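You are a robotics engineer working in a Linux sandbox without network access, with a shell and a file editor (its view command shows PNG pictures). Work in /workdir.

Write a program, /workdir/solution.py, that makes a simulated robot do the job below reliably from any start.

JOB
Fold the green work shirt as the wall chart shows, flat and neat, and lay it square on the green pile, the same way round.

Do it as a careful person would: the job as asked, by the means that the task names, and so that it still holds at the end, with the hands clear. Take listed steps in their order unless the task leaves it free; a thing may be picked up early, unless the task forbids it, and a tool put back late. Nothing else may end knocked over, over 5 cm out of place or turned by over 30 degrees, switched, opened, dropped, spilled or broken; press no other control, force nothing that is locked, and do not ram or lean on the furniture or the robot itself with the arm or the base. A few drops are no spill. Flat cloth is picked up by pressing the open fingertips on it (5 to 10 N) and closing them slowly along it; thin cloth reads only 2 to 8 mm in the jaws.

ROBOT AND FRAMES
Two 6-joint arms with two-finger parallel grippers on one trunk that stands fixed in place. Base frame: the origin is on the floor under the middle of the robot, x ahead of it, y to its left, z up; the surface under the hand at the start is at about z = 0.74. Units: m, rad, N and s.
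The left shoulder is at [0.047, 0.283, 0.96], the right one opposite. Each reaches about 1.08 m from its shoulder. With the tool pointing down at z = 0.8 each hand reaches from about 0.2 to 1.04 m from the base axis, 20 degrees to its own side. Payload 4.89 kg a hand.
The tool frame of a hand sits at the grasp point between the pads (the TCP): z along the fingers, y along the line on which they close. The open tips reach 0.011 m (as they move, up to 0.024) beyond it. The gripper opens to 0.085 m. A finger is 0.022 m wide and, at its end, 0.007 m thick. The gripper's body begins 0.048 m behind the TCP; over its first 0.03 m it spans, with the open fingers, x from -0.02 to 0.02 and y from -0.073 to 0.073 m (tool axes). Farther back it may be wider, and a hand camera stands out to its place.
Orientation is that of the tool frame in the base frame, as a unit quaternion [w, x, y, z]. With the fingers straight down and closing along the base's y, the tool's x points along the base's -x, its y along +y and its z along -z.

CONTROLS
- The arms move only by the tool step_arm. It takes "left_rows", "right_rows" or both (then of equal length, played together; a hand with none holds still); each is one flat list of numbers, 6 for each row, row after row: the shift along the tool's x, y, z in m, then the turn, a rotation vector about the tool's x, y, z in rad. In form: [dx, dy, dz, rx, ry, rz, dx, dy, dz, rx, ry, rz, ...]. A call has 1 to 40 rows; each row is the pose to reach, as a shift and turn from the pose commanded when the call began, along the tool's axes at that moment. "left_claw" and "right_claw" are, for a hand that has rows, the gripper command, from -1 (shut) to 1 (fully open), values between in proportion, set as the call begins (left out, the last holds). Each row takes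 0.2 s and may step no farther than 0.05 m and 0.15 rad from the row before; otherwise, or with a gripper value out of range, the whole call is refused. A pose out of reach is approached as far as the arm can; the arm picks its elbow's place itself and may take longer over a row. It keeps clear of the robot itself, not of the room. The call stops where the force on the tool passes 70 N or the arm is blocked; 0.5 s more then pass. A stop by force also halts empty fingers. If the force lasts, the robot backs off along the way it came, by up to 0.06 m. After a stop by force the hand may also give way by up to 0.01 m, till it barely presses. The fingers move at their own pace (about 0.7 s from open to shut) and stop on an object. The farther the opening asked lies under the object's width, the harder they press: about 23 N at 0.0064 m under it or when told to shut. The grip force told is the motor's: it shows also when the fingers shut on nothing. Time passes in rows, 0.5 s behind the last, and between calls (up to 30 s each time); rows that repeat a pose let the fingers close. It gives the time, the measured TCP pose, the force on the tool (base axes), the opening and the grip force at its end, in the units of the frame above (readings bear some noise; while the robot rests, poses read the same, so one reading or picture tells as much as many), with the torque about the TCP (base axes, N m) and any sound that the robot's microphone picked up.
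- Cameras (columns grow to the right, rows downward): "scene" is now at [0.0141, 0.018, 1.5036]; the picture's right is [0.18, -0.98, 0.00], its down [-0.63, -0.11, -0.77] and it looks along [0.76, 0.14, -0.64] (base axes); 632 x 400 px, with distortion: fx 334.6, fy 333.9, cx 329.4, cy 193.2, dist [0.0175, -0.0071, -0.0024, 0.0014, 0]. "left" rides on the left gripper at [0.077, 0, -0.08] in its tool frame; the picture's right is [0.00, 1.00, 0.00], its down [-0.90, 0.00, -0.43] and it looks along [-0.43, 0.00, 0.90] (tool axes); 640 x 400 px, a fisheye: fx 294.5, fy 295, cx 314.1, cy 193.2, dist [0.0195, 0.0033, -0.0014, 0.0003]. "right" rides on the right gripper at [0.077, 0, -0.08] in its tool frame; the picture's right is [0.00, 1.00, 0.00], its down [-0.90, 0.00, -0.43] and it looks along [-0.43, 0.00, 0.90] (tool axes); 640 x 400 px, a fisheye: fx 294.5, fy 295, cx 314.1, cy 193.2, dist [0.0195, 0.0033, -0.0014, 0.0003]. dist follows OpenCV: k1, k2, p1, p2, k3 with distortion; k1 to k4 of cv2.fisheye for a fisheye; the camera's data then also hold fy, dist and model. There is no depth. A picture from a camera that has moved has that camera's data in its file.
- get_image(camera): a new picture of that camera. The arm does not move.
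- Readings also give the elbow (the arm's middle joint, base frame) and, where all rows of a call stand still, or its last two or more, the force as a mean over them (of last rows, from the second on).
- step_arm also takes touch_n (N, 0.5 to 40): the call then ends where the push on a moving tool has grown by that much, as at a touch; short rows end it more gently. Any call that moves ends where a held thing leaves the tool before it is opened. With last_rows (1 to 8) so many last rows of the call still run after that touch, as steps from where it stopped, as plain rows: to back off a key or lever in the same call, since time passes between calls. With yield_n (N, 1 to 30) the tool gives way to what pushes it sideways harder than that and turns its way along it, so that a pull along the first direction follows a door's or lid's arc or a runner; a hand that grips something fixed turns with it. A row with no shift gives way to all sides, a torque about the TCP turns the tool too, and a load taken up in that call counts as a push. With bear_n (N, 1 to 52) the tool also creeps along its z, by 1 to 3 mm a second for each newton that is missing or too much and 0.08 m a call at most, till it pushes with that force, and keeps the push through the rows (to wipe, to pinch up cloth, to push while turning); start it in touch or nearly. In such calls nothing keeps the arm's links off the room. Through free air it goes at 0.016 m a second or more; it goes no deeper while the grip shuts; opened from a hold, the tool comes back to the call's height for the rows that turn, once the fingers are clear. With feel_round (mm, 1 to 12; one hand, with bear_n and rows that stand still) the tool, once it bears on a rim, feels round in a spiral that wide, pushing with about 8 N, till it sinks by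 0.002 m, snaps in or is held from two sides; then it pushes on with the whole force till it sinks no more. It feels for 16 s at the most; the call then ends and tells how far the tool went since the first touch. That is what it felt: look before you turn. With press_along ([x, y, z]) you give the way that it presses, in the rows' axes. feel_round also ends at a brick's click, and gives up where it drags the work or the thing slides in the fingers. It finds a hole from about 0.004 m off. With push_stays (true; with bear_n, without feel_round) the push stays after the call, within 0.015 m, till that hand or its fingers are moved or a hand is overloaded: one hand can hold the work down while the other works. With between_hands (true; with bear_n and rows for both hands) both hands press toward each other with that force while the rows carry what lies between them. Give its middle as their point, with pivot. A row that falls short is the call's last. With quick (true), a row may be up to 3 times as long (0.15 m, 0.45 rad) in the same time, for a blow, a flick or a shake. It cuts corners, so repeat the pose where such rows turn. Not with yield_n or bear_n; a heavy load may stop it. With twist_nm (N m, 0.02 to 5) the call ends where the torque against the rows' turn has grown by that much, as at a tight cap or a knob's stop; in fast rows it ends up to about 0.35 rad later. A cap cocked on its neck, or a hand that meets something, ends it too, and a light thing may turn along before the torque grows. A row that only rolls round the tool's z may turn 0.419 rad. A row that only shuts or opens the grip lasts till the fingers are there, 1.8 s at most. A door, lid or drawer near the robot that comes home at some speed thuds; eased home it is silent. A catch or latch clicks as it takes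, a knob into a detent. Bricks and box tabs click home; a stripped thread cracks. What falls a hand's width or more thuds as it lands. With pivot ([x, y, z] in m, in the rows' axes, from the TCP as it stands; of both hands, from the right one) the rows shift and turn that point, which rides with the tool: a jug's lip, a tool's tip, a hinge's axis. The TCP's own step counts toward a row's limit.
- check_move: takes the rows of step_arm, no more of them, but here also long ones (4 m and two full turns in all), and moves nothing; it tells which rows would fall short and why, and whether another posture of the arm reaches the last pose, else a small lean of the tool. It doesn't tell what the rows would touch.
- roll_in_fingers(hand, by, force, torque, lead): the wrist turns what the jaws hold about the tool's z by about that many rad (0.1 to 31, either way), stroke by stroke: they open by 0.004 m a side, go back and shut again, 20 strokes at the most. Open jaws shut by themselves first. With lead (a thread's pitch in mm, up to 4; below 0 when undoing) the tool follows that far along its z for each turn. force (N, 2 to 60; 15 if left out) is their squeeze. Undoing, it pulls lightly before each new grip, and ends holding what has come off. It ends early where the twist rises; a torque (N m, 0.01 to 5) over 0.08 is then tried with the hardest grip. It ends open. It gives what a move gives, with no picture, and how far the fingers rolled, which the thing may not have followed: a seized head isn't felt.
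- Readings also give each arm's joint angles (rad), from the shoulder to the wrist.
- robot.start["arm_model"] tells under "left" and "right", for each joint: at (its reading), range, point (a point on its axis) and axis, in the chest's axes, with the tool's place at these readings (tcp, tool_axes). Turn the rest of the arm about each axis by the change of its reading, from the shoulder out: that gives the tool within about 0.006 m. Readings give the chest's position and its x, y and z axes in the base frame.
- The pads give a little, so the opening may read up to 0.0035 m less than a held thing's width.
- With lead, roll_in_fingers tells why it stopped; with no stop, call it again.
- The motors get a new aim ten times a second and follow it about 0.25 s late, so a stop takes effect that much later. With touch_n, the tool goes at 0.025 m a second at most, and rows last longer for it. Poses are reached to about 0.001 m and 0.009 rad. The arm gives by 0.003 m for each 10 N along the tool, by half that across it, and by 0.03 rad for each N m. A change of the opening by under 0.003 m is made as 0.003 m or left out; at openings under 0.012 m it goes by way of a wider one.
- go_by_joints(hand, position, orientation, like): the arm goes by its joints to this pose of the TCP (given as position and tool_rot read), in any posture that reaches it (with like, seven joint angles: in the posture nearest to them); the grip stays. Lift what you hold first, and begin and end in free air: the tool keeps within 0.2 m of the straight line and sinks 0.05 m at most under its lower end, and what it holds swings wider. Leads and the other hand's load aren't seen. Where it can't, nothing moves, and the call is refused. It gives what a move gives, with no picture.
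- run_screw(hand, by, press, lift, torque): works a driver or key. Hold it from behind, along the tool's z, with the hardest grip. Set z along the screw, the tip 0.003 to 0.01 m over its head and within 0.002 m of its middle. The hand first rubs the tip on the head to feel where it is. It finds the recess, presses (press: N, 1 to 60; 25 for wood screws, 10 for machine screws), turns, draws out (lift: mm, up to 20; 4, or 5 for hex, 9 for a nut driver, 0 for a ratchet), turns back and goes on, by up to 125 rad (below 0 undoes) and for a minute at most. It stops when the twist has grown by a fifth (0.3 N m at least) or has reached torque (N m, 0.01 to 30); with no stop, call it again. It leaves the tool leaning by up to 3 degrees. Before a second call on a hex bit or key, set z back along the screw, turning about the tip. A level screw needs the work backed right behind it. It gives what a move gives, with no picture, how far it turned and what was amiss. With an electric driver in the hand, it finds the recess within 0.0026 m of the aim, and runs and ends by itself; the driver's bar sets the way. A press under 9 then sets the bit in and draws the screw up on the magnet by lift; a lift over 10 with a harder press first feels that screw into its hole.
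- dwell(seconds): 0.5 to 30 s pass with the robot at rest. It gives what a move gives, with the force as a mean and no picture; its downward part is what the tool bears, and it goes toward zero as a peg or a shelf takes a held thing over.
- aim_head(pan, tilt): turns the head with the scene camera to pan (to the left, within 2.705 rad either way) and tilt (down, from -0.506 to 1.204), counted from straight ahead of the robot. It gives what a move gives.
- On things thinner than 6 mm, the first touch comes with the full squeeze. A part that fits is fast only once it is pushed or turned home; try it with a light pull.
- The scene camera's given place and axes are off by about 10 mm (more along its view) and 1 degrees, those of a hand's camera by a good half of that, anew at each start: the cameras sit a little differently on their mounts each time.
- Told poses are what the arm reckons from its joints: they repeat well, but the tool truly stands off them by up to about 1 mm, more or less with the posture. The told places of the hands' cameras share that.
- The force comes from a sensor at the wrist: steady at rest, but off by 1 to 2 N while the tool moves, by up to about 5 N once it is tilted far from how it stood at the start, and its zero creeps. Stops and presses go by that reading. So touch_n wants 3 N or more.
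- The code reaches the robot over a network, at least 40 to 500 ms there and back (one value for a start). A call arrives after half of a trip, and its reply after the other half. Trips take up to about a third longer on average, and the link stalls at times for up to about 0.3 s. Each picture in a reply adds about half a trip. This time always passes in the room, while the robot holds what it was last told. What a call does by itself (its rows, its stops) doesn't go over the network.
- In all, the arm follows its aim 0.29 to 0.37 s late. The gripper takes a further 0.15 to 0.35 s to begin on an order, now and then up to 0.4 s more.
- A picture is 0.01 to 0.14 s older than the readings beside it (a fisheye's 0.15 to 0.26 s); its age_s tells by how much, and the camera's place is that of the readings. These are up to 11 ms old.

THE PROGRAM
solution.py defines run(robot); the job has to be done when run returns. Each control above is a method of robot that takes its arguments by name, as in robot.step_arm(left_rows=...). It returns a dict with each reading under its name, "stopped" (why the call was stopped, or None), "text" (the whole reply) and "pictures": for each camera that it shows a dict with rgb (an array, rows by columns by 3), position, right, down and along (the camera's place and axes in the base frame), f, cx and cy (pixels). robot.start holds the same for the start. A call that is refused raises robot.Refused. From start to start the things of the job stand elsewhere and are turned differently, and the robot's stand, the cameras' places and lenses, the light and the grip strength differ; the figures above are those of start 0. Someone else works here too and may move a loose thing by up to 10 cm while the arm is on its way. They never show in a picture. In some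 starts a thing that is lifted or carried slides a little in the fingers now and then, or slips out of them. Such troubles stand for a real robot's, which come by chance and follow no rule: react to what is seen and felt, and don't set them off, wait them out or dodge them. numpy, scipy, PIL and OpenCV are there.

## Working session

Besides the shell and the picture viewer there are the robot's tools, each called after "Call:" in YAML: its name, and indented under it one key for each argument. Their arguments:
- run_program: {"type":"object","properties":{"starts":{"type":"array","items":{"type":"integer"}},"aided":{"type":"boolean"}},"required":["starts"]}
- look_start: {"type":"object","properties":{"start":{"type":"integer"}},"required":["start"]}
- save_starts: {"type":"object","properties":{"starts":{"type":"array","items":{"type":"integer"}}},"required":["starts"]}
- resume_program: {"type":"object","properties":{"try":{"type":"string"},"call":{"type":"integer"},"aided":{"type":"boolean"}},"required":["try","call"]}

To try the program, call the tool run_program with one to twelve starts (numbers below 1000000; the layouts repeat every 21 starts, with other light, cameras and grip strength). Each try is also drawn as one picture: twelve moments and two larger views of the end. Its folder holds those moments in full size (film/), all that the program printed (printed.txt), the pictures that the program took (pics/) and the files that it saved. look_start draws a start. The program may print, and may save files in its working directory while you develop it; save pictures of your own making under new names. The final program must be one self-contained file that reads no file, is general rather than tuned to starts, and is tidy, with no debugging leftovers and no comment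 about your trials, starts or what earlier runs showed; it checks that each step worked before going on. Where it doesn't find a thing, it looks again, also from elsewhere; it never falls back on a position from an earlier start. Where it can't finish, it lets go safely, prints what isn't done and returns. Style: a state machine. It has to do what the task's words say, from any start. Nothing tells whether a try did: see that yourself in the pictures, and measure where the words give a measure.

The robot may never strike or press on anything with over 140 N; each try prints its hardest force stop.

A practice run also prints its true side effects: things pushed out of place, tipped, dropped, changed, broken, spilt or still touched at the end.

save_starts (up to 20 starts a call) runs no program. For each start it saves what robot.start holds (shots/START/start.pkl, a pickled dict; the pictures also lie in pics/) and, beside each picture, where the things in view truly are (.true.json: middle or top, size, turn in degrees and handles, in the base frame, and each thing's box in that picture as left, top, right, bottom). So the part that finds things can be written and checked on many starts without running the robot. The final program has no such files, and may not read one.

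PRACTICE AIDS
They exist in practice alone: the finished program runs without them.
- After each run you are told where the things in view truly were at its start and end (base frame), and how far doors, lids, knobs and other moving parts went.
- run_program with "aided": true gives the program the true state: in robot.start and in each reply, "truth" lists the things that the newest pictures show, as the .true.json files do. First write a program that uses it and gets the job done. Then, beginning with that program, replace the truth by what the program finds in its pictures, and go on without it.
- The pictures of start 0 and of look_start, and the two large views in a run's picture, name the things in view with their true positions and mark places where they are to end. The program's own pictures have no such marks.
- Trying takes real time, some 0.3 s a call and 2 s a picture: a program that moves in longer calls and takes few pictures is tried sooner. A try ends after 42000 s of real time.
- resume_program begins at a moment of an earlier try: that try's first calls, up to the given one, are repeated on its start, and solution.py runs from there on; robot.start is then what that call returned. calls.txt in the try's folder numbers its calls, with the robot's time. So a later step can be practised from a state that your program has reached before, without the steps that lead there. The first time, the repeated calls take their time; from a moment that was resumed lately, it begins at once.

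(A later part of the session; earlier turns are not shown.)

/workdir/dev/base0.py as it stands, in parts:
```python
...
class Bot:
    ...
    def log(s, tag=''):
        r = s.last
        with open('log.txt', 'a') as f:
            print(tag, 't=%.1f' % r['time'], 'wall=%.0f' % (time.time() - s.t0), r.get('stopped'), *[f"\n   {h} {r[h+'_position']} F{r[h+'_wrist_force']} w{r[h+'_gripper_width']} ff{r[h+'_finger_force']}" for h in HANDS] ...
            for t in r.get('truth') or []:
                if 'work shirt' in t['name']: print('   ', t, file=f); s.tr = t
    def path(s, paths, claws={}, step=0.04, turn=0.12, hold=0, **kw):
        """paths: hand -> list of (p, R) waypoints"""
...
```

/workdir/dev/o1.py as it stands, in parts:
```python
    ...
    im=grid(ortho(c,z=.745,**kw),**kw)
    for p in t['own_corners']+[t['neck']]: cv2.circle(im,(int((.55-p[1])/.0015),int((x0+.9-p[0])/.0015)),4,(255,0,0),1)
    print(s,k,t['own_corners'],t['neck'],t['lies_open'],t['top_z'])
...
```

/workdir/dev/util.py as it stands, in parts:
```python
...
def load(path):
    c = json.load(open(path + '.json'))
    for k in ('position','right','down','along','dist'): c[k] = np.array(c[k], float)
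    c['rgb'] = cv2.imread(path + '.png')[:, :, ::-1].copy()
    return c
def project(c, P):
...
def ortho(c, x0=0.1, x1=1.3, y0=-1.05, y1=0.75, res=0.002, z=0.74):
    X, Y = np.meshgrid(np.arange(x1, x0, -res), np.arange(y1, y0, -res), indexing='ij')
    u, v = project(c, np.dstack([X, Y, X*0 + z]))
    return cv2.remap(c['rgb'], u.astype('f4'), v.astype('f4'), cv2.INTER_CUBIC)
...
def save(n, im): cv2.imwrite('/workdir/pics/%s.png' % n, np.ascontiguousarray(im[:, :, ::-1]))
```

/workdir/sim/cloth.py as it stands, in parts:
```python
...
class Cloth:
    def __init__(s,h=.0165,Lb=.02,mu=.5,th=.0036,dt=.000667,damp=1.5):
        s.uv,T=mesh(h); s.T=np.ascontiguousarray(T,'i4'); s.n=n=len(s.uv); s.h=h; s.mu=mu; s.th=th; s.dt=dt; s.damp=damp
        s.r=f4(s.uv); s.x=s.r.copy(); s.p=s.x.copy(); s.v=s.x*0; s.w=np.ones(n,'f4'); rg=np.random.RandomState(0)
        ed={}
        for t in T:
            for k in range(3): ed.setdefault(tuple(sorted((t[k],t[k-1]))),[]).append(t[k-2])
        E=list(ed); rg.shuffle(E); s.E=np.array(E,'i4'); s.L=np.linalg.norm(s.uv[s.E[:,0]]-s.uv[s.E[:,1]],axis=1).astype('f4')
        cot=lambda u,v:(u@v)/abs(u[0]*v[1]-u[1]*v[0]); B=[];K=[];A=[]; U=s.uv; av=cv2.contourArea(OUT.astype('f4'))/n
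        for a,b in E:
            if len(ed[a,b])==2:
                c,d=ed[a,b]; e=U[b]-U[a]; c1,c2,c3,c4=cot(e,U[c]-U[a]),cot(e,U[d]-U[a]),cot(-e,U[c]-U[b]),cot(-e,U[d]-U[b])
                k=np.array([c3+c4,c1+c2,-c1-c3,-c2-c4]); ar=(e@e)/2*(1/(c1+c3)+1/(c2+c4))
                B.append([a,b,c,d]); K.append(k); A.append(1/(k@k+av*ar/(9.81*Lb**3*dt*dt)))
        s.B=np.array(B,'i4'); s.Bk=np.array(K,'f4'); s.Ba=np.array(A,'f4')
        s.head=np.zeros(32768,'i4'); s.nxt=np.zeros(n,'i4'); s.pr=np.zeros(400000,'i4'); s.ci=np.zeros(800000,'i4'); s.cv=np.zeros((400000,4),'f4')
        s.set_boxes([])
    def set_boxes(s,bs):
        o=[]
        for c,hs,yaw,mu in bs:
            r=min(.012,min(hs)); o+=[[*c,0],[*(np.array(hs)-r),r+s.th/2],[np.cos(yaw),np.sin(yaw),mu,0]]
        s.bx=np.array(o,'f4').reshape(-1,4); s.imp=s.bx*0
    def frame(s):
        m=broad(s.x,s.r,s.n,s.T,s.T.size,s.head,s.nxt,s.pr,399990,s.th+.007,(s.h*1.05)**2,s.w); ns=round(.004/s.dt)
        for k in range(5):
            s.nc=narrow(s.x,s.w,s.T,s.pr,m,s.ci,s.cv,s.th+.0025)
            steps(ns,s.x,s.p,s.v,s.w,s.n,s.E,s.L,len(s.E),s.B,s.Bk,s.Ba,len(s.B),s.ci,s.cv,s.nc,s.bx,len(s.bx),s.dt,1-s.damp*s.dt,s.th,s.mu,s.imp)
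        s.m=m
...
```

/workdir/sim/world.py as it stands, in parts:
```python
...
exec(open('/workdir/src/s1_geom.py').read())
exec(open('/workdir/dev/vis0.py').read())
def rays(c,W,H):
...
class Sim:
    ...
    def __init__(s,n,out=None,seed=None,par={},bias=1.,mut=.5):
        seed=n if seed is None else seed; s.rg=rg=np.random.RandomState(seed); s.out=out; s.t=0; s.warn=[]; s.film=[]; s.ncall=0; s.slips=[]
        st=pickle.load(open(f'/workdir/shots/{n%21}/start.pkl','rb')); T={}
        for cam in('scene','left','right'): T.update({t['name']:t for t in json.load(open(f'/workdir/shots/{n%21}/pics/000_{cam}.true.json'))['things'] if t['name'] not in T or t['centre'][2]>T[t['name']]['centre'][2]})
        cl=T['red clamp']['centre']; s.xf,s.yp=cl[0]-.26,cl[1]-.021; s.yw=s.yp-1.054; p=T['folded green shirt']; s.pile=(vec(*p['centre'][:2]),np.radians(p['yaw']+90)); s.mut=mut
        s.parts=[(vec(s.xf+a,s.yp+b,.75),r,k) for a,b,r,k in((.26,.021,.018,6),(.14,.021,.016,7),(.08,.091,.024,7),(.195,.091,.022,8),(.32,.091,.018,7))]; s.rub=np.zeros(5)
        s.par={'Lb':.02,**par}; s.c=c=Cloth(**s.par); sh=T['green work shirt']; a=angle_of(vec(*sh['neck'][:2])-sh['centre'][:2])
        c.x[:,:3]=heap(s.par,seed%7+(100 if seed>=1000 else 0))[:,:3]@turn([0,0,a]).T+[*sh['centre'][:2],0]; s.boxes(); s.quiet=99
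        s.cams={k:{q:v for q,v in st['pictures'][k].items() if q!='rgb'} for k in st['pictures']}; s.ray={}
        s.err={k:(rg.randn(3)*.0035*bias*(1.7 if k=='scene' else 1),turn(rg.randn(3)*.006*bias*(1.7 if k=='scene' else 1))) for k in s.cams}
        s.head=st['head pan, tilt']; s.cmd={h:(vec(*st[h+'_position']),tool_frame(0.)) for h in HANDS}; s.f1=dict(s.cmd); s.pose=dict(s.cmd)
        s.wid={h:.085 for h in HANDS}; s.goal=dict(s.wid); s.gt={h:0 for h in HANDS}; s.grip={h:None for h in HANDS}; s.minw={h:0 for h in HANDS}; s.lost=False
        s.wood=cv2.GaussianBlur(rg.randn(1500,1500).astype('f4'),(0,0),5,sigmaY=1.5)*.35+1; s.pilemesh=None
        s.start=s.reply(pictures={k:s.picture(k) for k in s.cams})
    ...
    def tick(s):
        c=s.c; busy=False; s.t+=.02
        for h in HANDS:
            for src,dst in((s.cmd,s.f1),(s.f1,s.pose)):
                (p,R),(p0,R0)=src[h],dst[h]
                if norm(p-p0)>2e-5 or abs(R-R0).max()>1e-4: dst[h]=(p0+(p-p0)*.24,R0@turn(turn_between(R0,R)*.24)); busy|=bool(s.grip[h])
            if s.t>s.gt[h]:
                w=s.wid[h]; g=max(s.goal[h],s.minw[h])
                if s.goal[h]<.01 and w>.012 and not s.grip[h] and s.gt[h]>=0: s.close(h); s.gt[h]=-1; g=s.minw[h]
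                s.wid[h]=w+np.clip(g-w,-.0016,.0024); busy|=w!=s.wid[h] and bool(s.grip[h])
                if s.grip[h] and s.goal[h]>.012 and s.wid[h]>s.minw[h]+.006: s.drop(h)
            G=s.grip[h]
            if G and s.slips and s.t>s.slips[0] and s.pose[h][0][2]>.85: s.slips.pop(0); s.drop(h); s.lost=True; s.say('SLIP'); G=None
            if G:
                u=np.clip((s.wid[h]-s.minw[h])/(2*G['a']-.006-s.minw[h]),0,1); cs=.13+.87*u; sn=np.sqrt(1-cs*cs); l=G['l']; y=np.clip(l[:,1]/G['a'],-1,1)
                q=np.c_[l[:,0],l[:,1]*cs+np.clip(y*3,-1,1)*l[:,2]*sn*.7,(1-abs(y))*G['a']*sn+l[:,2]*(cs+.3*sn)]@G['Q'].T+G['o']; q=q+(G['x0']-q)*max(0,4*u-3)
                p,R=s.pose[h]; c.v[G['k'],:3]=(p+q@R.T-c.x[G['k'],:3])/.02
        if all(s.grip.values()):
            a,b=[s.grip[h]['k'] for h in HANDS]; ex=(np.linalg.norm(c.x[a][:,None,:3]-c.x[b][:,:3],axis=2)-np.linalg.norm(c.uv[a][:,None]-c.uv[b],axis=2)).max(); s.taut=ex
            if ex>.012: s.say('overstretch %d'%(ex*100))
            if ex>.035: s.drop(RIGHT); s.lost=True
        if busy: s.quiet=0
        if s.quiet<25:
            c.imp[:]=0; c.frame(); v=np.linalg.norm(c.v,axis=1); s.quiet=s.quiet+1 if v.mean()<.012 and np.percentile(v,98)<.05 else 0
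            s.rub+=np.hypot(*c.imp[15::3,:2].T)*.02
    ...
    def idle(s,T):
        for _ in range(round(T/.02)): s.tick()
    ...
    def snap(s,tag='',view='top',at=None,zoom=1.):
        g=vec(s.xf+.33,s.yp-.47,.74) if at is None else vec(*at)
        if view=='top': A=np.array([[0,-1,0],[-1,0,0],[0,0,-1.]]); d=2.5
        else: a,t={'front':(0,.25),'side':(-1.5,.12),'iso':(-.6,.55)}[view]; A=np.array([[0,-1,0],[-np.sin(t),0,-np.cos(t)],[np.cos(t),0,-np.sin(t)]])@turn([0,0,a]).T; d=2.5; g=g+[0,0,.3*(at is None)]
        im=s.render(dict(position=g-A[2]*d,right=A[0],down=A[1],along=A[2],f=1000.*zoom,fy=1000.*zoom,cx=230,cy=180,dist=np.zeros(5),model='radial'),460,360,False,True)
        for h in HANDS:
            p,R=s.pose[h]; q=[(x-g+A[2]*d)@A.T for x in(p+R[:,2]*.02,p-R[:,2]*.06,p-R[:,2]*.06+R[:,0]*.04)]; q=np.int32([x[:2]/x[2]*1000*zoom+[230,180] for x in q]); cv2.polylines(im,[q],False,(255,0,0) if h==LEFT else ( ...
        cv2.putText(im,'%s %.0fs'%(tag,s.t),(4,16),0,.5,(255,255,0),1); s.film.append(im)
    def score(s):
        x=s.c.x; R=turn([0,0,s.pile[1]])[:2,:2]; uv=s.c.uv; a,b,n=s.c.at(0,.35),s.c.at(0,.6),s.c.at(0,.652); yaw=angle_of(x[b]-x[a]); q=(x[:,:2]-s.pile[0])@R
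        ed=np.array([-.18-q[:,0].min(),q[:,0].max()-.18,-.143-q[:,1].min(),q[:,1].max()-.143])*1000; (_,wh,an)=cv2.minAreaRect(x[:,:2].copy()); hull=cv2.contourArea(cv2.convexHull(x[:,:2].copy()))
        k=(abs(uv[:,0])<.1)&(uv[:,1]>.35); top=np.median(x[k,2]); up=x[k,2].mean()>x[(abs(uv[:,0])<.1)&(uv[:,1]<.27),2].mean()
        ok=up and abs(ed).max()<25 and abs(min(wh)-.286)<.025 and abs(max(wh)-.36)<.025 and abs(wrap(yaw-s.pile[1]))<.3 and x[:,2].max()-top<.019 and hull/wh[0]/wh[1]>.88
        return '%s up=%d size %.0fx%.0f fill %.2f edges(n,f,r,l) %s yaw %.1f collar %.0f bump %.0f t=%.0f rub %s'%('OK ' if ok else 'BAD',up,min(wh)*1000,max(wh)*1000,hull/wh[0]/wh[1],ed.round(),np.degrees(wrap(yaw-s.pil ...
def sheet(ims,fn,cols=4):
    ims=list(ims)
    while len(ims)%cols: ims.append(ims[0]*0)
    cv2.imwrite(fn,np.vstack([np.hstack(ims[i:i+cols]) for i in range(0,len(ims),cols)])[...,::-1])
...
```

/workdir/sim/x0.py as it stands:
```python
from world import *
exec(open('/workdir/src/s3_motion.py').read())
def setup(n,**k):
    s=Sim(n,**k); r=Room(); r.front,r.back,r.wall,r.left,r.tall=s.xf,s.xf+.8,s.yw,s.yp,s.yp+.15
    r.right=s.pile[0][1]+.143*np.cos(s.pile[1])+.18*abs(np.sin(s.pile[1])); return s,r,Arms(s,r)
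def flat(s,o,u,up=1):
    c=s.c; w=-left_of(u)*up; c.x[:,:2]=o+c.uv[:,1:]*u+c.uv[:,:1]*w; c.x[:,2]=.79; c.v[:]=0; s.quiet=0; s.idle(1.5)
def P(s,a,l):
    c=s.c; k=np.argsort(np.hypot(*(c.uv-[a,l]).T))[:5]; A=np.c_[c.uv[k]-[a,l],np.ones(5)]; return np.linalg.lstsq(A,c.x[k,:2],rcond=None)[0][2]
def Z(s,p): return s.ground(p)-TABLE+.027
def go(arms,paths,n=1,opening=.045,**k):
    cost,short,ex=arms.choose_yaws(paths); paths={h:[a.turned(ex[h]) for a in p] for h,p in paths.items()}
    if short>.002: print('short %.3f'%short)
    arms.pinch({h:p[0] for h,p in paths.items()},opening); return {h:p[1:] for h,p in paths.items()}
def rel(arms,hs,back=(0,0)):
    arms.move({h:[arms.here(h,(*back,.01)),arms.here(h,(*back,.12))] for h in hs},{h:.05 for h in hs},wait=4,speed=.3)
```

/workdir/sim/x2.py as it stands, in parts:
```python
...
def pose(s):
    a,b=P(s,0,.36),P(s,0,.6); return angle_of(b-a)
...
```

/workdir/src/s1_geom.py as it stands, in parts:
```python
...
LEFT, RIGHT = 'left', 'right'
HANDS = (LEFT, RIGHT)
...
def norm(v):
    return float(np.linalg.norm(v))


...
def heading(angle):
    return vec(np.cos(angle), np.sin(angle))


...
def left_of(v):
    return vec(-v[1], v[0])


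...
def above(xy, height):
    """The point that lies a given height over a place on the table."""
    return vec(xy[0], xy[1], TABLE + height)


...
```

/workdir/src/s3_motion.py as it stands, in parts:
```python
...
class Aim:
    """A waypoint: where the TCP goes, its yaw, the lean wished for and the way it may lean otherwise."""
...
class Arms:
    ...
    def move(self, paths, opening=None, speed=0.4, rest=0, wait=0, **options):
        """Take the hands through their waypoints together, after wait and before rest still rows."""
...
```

View /workdir/pics/b.png

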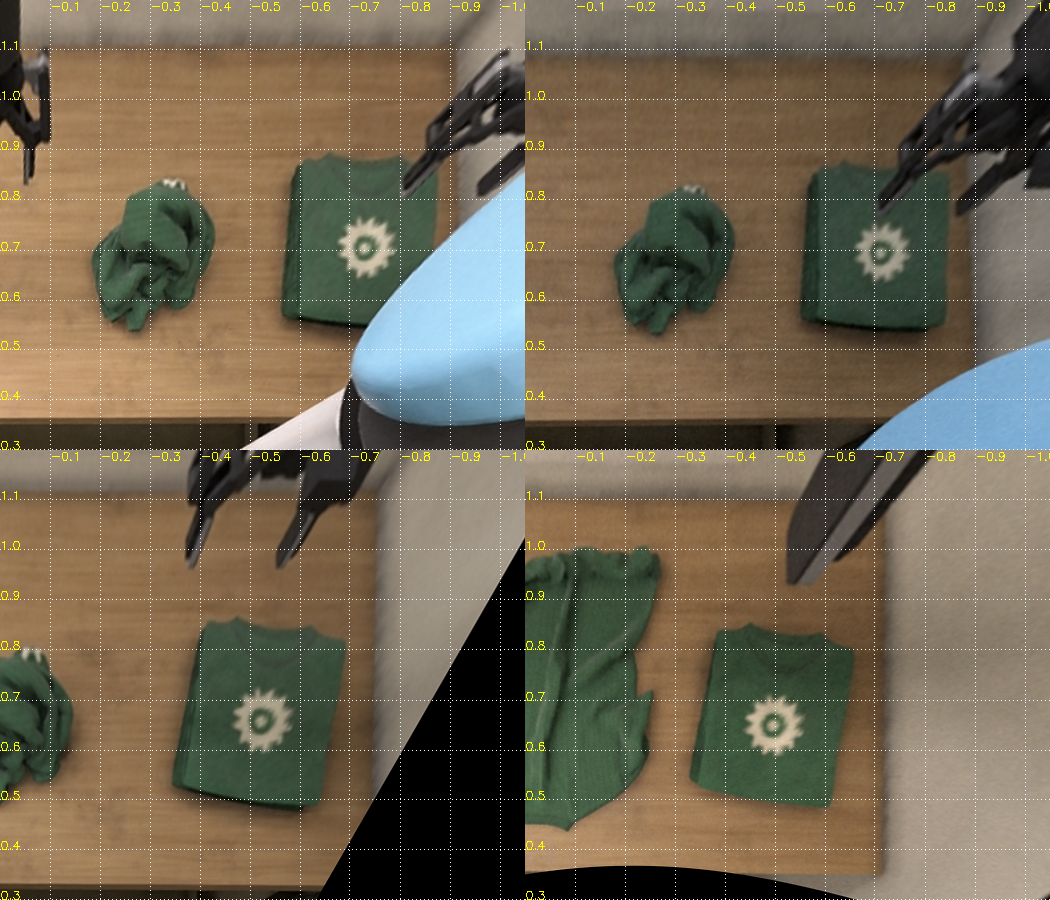

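```bash
cd /workdir/sim; python - <<'E'
s=open('world.py').read()
s=s.replace("cl=T['red clamp']['centre'];","T.setdefault('folded green shirt',{1:dict(centre=[.705,-.725],yaw=-92),6:dict(centre=[.657,-.5],yaw=-100)}.get(n%21))\n        cl=T['red clamp']['centre'];")
s=s.replace("s.par={'Lb':.02,**par}","s.par={'Lb':.014,'mu':.35,'th':.0033,**par}")
s=s.replace("c.imp[:]=0; c.frame();","c.imp[:]=0; c.near=.13 if all(s.grip.values()) and min(s.pose[h][0][2] for h in HANDS)>1.4 else c.h*1.05; c.frame();")
open('world.py','w').write(s)
s=open('cloth.py').read()
s=s.replace("(s.h*1.05)**2,s.w)","s.near**2,s.w)").replace("s.set_boxes([])\n","s.set_boxes([]); s.near=h*1.05\n")
open('cloth.py','w').write(s)
E
cat >> x0.py <<'E'
def bend(t,z,t0,g):
    """fold coordinate t over the line t0 (t>t0 goes on top), layers mirrored about height g"""
    r=g-z; L=np.pi*np.maximum(r,.001); a=np.clip((t-t0+L/2)/L,0,1)*np.pi; o=t-t0-L/2
    return np.where(t<t0-L/2,t,np.where(o>0,t0-L/2-o,t0-L/2+r*np.sin(a))),g-r*np.cos(a)
def packet(s,at,yaw,up,l0=.305,z0=.745):
    c=s.c; a,l=c.uv.T.copy(); z=a*0; g=.0036
    a,z=bend(a,z,.1425,g); a,z=bend(-a,z,.144,g*1.7); a=-a
    if l0: l,z=bend(-l,z,-l0,z.max()+g*.7); l=-l
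    l=l-.479
    if up: a=-a; z=z.max()-z
    e=heading(yaw); c.x[:,:2]=at+np.outer(l,e)+np.outer(a,left_of(e)); c.x[:,2]=z+z0; c.v[:]=0; s.quiet=0; s.idle(1.)
def F(s,u,v): return s.pile[0]+u*heading(s.pile[1])+v*left_of(heading(s.pile[1]))
E
cat > x4.py <<'E'
from x0 import *
film=[]
def test(tag,du,dv,dyaw,grip,close,path,op=.04,z0=.783):
    s,r,arms=setup(0); s.film=film; at=F(s,du,dv); yaw=s.pile[1]+dyaw; packet(s,at,yaw,1,z0=z0); e=heading(yaw); p=at+grip[0]*e+grip[1]*left_of(e)
    arms.move({LEFT:[Aim([.5,.5,1.1],0)]}); s.snap(tag,'iso',at=(*F(s,0,.1),.78),zoom=1.5); print(tag,s.score())
    z=Z(s,p)+.004
    pa={RIGHT:[Aim(above(p,z),yaw+close,level=True),Aim(above(p,z+.01+(.05 if z<.05 else 0)),yaw+close)]+[Aim(above(F(s,grip[0]+a,grip[1]+b),h),s.pile[1]+close+y) for a,b,y,h in path]}
    pa=go(arms,pa,opening=op); arms.move(pa,speed=.12); s.snap(tag,'iso',at=(*F(s,0,.1),.78),zoom=1.5); rel(arms,[RIGHT]); s.snap(tag,at=(*s.pile[0],.74),zoom=2); s.snap(tag,'iso',at=(*s.pile[0],.78),zoom=2); print('   ',s.score(),s.warn)
test('T1',0,.13,0,(-.02,-.125),0,[(0,0,0,.08)])
test('T2',0,.05,.25,(.125,-.125),0,[(0,0,0,.08)])
test('T3',0,.33,0,(-.02,-.125),0,[(0,.25,0,.10),(0,0,0,.08)],z0=.745)
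test('T4',.28,.30,0,(-.16,-.125),.7,[(.17,.2,0,.10),(0,0,0,.08)],z0=.745)
sheet(film,'/workdir/pics/a.png')
E
time python x4.py
```

```text
T1 BAD up=1 size 270x347 fill 0.95 edges(n,f,r,l) [ -11.   -1. -136.  119.] yaw -0.8 collar 130 bump 35 t=3 rub 0.0
    BAD up=1 size 290x343 fill 0.95 edges(n,f,r,l) [-15.   0.  11.  -6.] yaw -0.7 collar -15 bump 30 t=12 rub 0.0 []
T2 BAD up=1 size 282x351 fill 0.94 edges(n,f,r,l) [ 11.  14. -22.  67.] yaw 12.3 collar 86 bump 24 t=3 rub 0.0
    BAD up=1 size 281x331 fill 0.96 edges(n,f,r,l) [-37.  25.  24.  11.] yaw -10.2 collar -40 bump 30 t=12 rub 0.0 []
T3 BAD up=1 size 284x354 fill 0.96 edges(n,f,r,l) [ -10.    4. -329.  328.] yaw -2.2 collar 320 bump 28 t=3 rub 0.0
    BAD up=1 size 267x352 fill 0.87 edges(n,f,r,l) [ -1.  -3.   5. -14.] yaw 0.1 collar -12 bump 45 t=14 rub 0.0 []
T4 BAD up=1 size 277x308 fill 0.98 edges(n,f,r,l) [-289.  239. -304.  296.] yaw -2.8 collar 290 bump 29 t=3 rub 0.0
    BAD up=1 size 276x305 fill 0.96 edges(n,f,r,l) [ 31. -49.  -6.  30.] yaw 8.8 collar 35 bump 23 t=15 rub 0.0 []
real	0m27.876s
user	0m27.615s
sys	0m0.224s
```

View /workdir/pics/a.png

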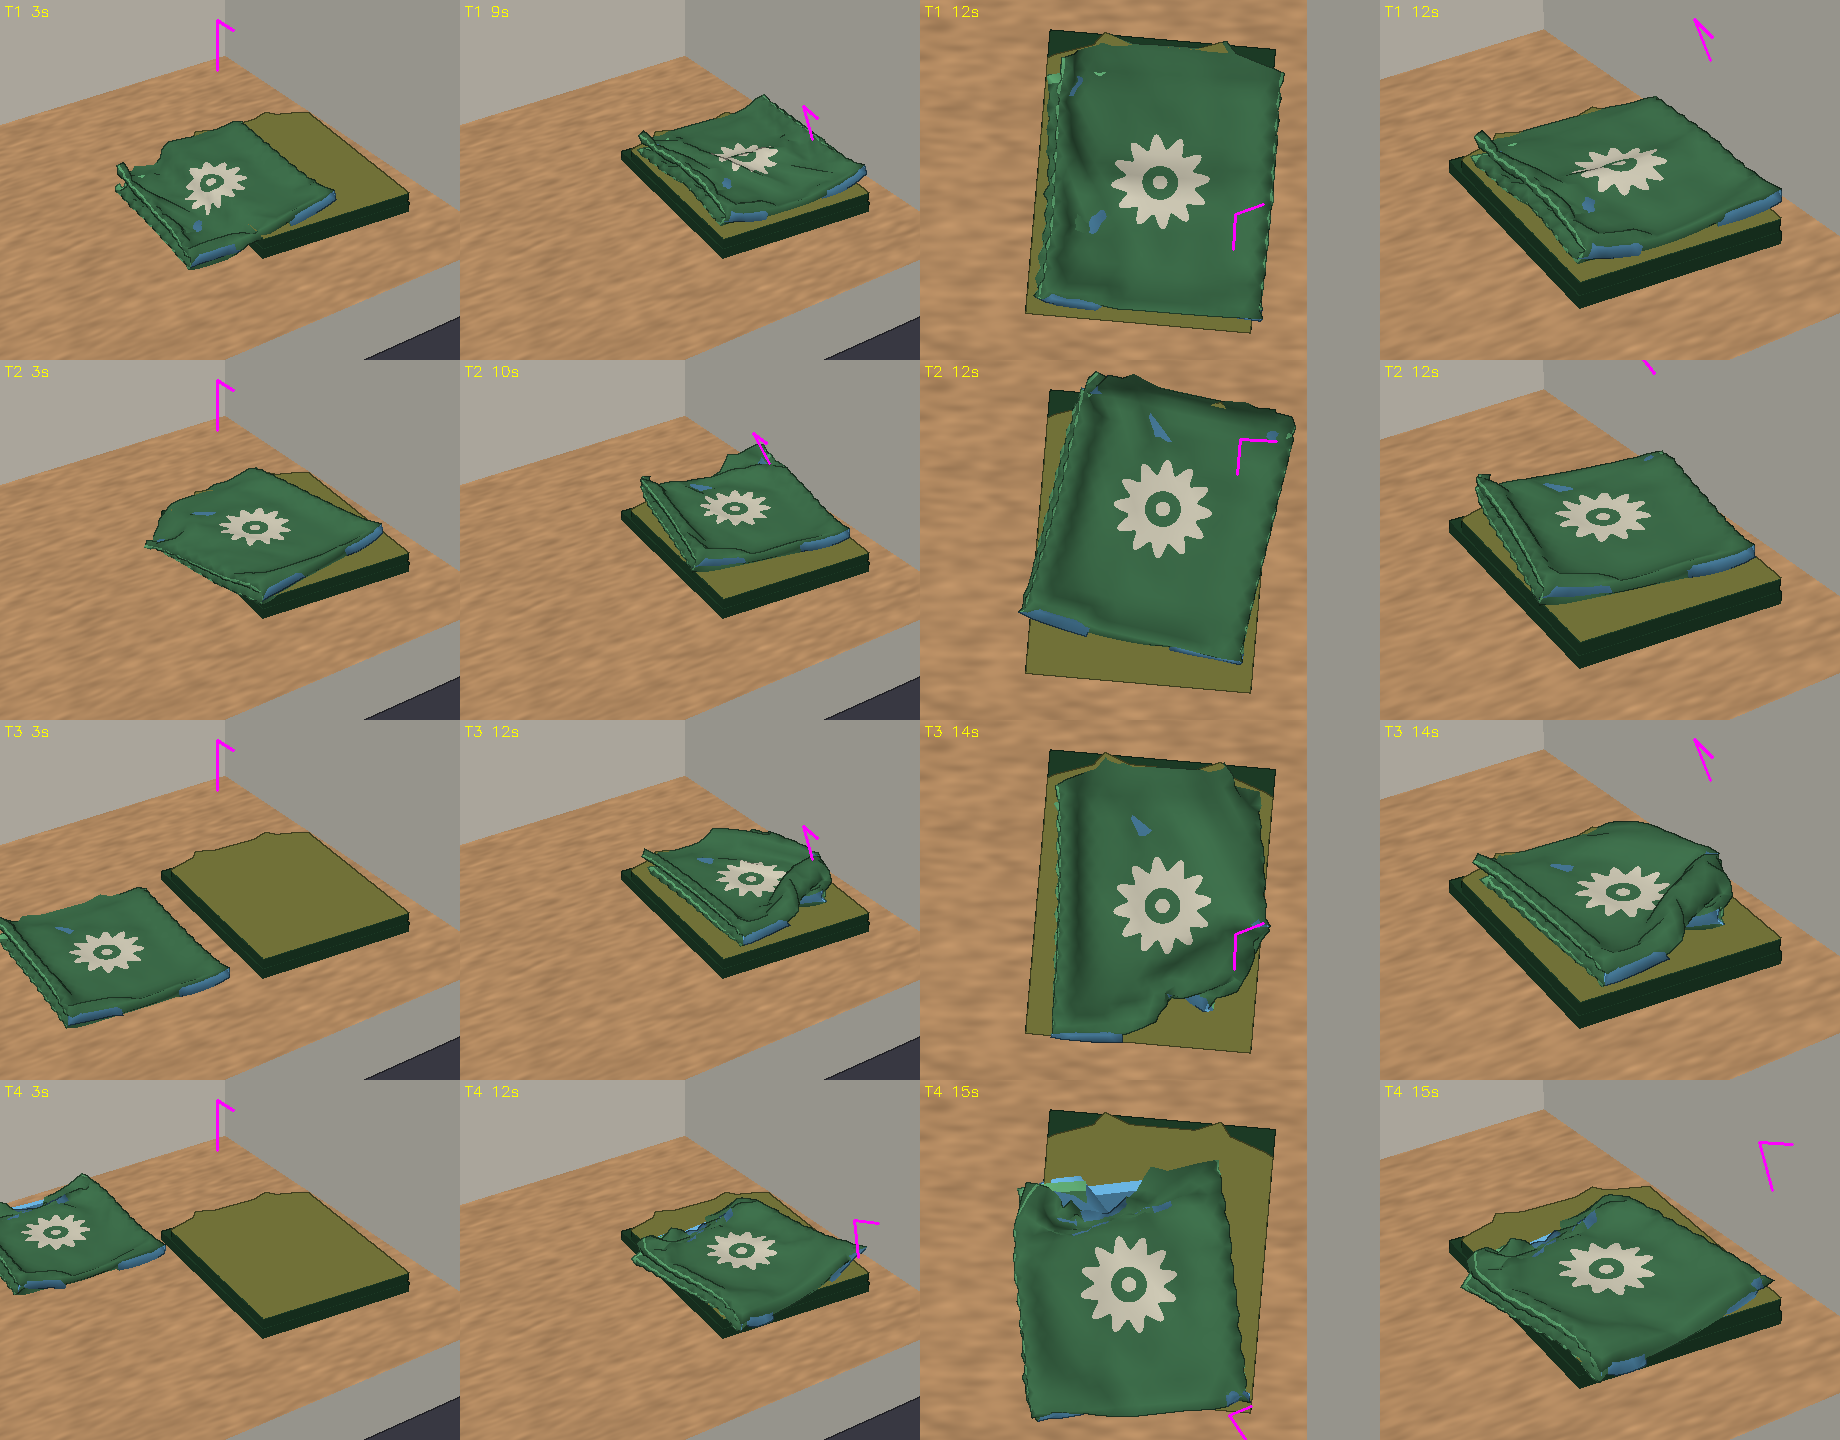

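```bash
cd /workdir; for n in 0 3 4 5 6 7 10 13 14 15 16 19; do echo "== $n $(ls runs/005_start$n/pics/*.png | xargs -n1 basename | tr '\n' ' ' | sed 's/.png//g')"; cat runs/005_start$n/printed.txt | cut -c1-200; grep -A2 "^shut" runs/005_start$n/log.txt | grep -o "w0[.0-9]* ff[.0-9]*" | tr '\n' '|'; echo; done
python - <<'E'
import sys,glob; sys.path.insert(0,'/workdir/dev')
from util import *
import re,ast
ims=[]
for n in (0,3,4,5,6,7,10,13,14,15,16,19):
    fs=sorted(glob.glob(f'runs/005_start{n}/pics/*_right.png')); c=load(fs[1][:-4]); x,y=c['position'][:2]
    L=open(f'runs/005_start{n}/log.txt').read().split('\n'); i=[k for k,l in enumerate(L) if l.startswith('tail')][0]
    im=ortho(c,x-.05,x+.3,y+.05,y+.45,res=.001); 
    if L[i+3].strip().startswith('{'):
        t=ast.literal_eval(L[i+3].strip())
        for j,q in enumerate(t['own_corners']): cv2.putText(im,str(j),(int((y+.45-q[1])*1000)-4,int((x+.3-q[0])*1000)+4),0,.5,(255,255,0),1)
    i=[k for k,l in enumerate(L) if l.startswith('at')][1]; q=ast.literal_eval(re.search(r'\[.*?\]',L[i+2]).group(0)); cv2.circle(im,(int((y+.45-q[1])*1000),int((x+.3-q[0])*1000)),4,(255,0,0),1)
    cv2.putText(im,str(n),(5,20),0,.7,(255,255,255),2); ims.append(cv2.resize(im,(400,350)))
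save('b',np.vstack([np.hstack(ims[i:i+4]) for i in (0,4,8)]))
E
```

```text
== 0 000_left 000_right 000_scene 003_left 010_right 016_scene 021_left 
lost 3
w0.0076 ff13.7|w0.0852 ff0.0|w0.0064 ff10.6|w0.0072 ff15.9|w0.0 ff17.5|w0.0056 ff23.0|
== 3 000_left 000_right 000_scene 003_left 010_right 016_scene 021_left 027_scene 032_right 033_left 
lost 4
w0.0068 ff15.9|w0.0852 ff0.0|w0.006 ff14.0|w0.0032 ff5.8|w0.0036 ff24.2|w0.0029 ff4.5|w0.0068 ff12.2|w0.0068 ff17.6|
== 4 000_left 000_right 000_scene 003_left 011_right 016_scene 021_left 
lost 3
w0.008 ff12.9|w0.0851 ff0.1|w0.0073 ff9.7|w0.0073 ff19.2|w0.0073 ff2.7|w0.0066 ff18.9|
== 5 000_left 000_right 000_scene 003_left 010_right 016_scene 021_left 
lost 3
w0.0048 ff29.9|w0.0852 ff0.0|w0.0043 ff29.6|w0.0016 ff1.7|w0.0032 ff4.0|w0.0008 ff0.1|
== 6 000_left 000_right 000_scene 003_left 010_right 016_scene 021_left 026_scene 032_right 033_left 
lost 4
w0.0064 ff17.3|w0.0853 ff0.1|w0.0052 ff29.7|w0.0035 ff29.6|w0.0055 ff2.6|w0.0035 ff30.1|w0.0067 ff15.6|w0.0084 ff22.0|
== 7 000_left 000_right 000_scene 003_left 011_right 016_scene 021_left 026_scene 032_right 033_left 
lost 4
w0.0069 ff16.1|w0.0852 ff0.0|w0.006 ff14.1|w0.0051 ff5.3|w0.0027 ff35.0|w0.0027 ff35.5|w0.0075 ff24.5|w0.0072 ff21.3|
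== 10 000_left 000_right 000_scene 003_left 011_right 016_scene 021_left 
lost 3
w0.0077 ff11.2|w0.0851 ff0.0|w0.0068 ff9.0|w0.0079 ff11.0|w0.0 ff17.7|w0.0068 ff8.3|
== 13 000_left 000_right 000_scene 003_left 010_right 
lost 2
w0.0045 ff43.3|w0.0853 ff0.0|w0.0035 ff44.1|w0.002 ff1.3|
== 14 000_left 000_right 000_scene 004_left 010_right 016_scene 021_left 027_scene 033_right 034_left 
lost 4
w0.0076 ff16.0|w0.0852 ff0.1|w0.0068 ff13.3|w0.0024 ff28.9|w0.0044 ff5.8|w0.0024 ff28.1|w0.0028 ff11.4|w0.006 ff20.3|
== 15 000_left 000_right 000_scene 003_left 010_right 015_scene 020_left 026_scene 031_right 032_left 
lost 4
w0.006 ff22.6|w0.0852 ff0.1|w0.0056 ff21.6|w0.0064 ff2.9|w0.0029 ff29.0|w0.0036 ff29.0|w0.0036 ff8.4|w0.0072 ff11.4|
== 16 000_left 000_right 000_scene 003_left 011_right 016_scene 021_left 027_scene 032_right 033_left 039_scene 044_right 045_left 
done
w0.0068 ff12.2|w0.0852 ff0.1|w0.006 ff10.6|w0.0048 ff3.4|w0.0041 ff4.9|w0.0048 ff3.6|w0.0065 ff15.7|w0.0056 ff11.7|
== 19 000_left 000_right 000_scene 003_left 010_right 016_scene 021_left 027_scene 033_right 034_left 039_scene 044_right 045_left 
done
w0.0048 ff43.3|w0.0851 ff0.0|w0.0048 ff43.2|w0.0011 ff43.1|w0.0024 ff14.0|w0.0009 ff42.8|w0.0029 ff9.6|w0.004 ff43.3|
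```

View /workdir/pics/b.png

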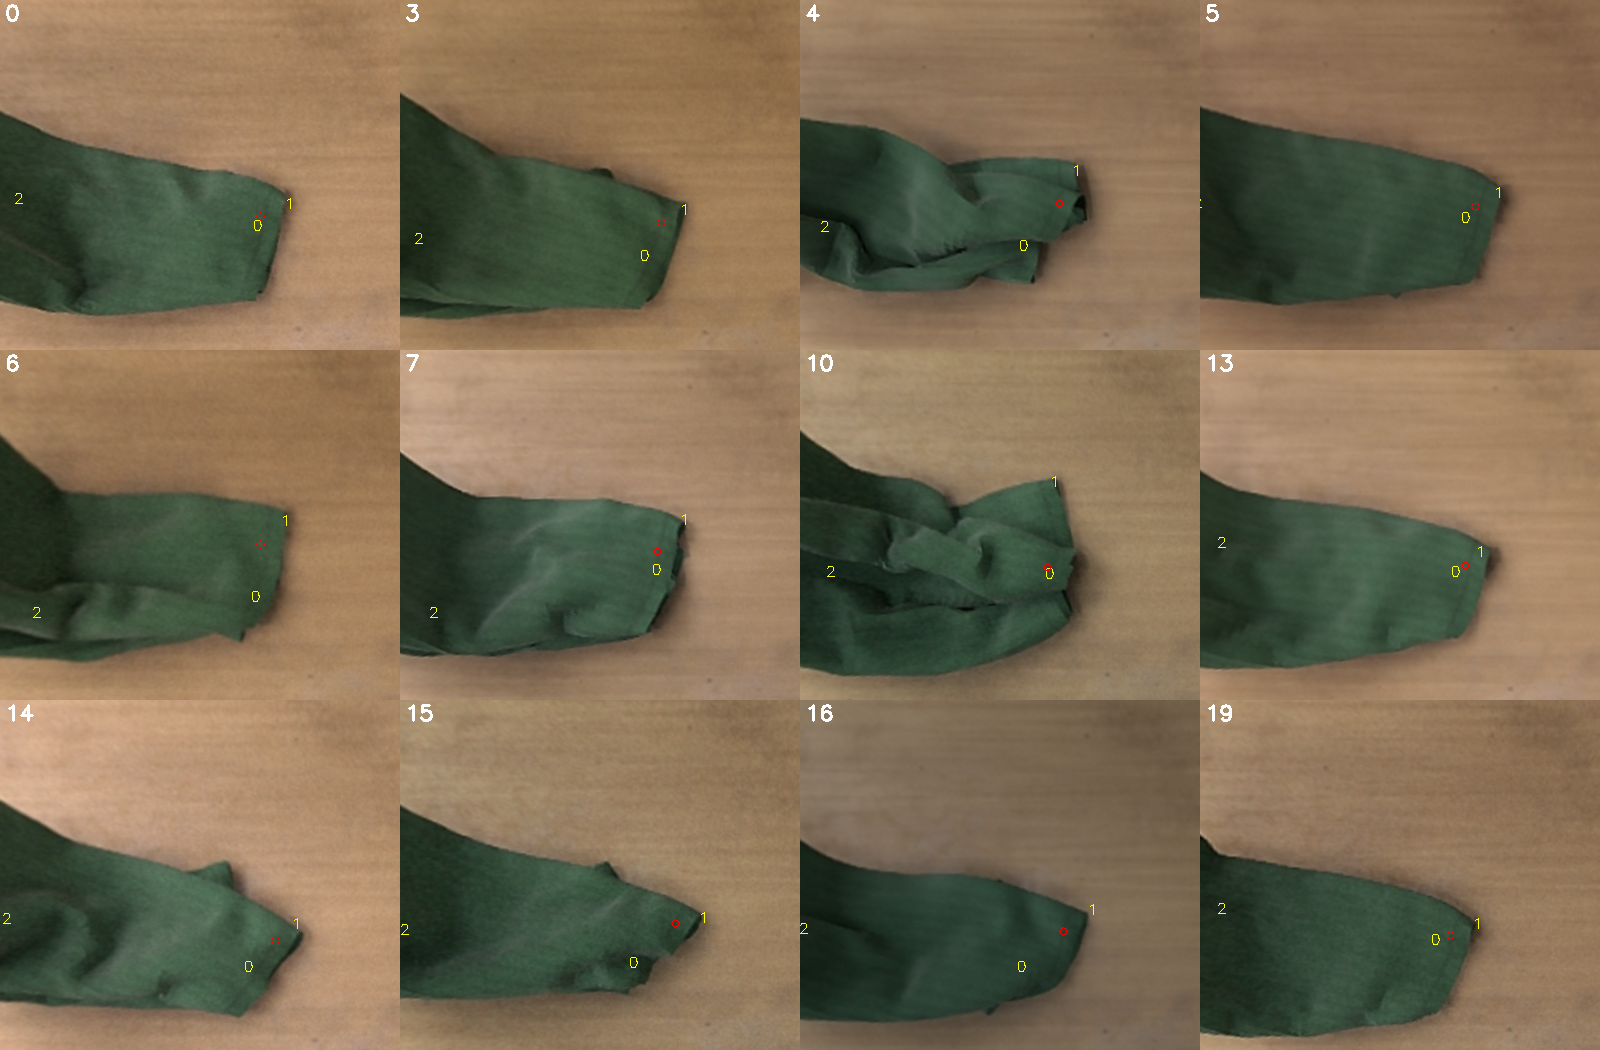

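```bash
cd /workdir; python - <<'E'
import sys,glob; sys.path.insert(0,'/workdir/dev')
from util import *
import re,ast
ims=[]
for n in (0,3,4,5,6,7,10,13,14,15,16,19):
    fs=sorted(glob.glob(f'runs/005_start{n}/pics/*_left.png')); c=load(fs[1][:-4])
    L=open(f'runs/005_start{n}/log.txt').read().split('\n'); t=ast.literal_eval(L[3].strip())
    i=[k for k,l in enumerate(L) if l.startswith('at')][0]; q=np.array(ast.literal_eval(re.search(r'\[.*?\]',L[i+1]).group(0)))
    ce=np.array(t['centre'][:2]); ne=np.array(t['neck'][:2]); e=(ne-ce)/np.linalg.norm(ne-ce); w=np.array([-e[1],e[0]])
    U,V=np.meshgrid(np.arange(.07,-.14,-.0006),np.arange(.12,-.12,-.0006),indexing='ij'); P=ne+U[...,None]*e+V[...,None]*w
    u,v=project(c,np.dstack([P,U*0+.78])); im=cv2.remap(c['rgb'],u.astype('f4'),v.astype('f4'),cv2.INTER_CUBIC)
    px=lambda p:(int((.12-(p[:2]-ne)@w)/.0006),int((.07-(p[:2]-ne)@e)/.0006))
    cv2.circle(im,px(q),5,(255,0,0),2); cv2.putText(im,'%d %.0f'%(n,np.degrees(np.arctan2(e[1],e[0]))),(5,20),0,.7,(255,255,255),2); ims.append(im)
    print(n,[np.round([(np.array(p[:2])-ne)@e,(np.array(p[:2])-ne)@w,p[2]],3).tolist() for p in t['own_corners']],t['neck'][2],t['top_z'])
save('b',np.vstack([np.hstack(ims[i:i+4]) for i in (0,4,8)]))
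E
```

```text
0 [[-0.278, 0.036, 0.742], [-0.141, 0.019, 0.741], [-0.221, -0.082, 0.743], [-0.214, 0.074, 0.741]] 0.749 0.881
3 [[-0.279, 0.036, 0.742], [-0.142, 0.018, 0.741], [-0.222, -0.082, 0.743], [-0.214, 0.074, 0.741]] 0.749 0.881
4 [[-0.279, 0.035, 0.742], [-0.141, 0.019, 0.741], [-0.221, -0.082, 0.743], [-0.215, 0.074, 0.741]] 0.749 0.881
5 [[-0.278, 0.036, 0.742], [-0.141, 0.019, 0.741], [-0.222, -0.082, 0.743], [-0.215, 0.075, 0.741]] 0.749 0.881
6 [[-0.279, 0.035, 0.742], [-0.142, 0.019, 0.741], [-0.221, -0.082, 0.743], [-0.214, 0.074, 0.741]] 0.749 0.881
7 [[-0.279, 0.035, 0.742], [-0.141, 0.018, 0.741], [-0.221, -0.083, 0.743], [-0.214, 0.074, 0.741]] 0.749 0.881
10 [[-0.279, 0.033, 0.742], [-0.142, 0.018, 0.741], [-0.221, -0.083, 0.743], [-0.215, 0.074, 0.741]] 0.749 0.881
13 [[-0.279, 0.034, 0.742], [-0.142, 0.017, 0.741], [-0.221, -0.084, 0.743], [-0.215, 0.074, 0.741]] 0.749 0.881
14 [[-0.279, 0.036, 0.742], [-0.141, 0.019, 0.741], [-0.222, -0.082, 0.743], [-0.214, 0.075, 0.741]] 0.749 0.881
15 [[-0.279, 0.035, 0.742], [-0.141, 0.019, 0.741], [-0.221, -0.082, 0.743], [-0.215, 0.074, 0.741]] 0.749 0.881
16 [[-0.278, 0.035, 0.742], [-0.141, 0.018, 0.741], [-0.221, -0.082, 0.743], [-0.214, 0.074, 0.741]] 0.749 0.881
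19 [[-0.278, 0.036, 0.742], [-0.142, 0.019, 0.741], [-0.222, -0.082, 0.743], [-0.214, 0.075, 0.741]] 0.749 0.881
```

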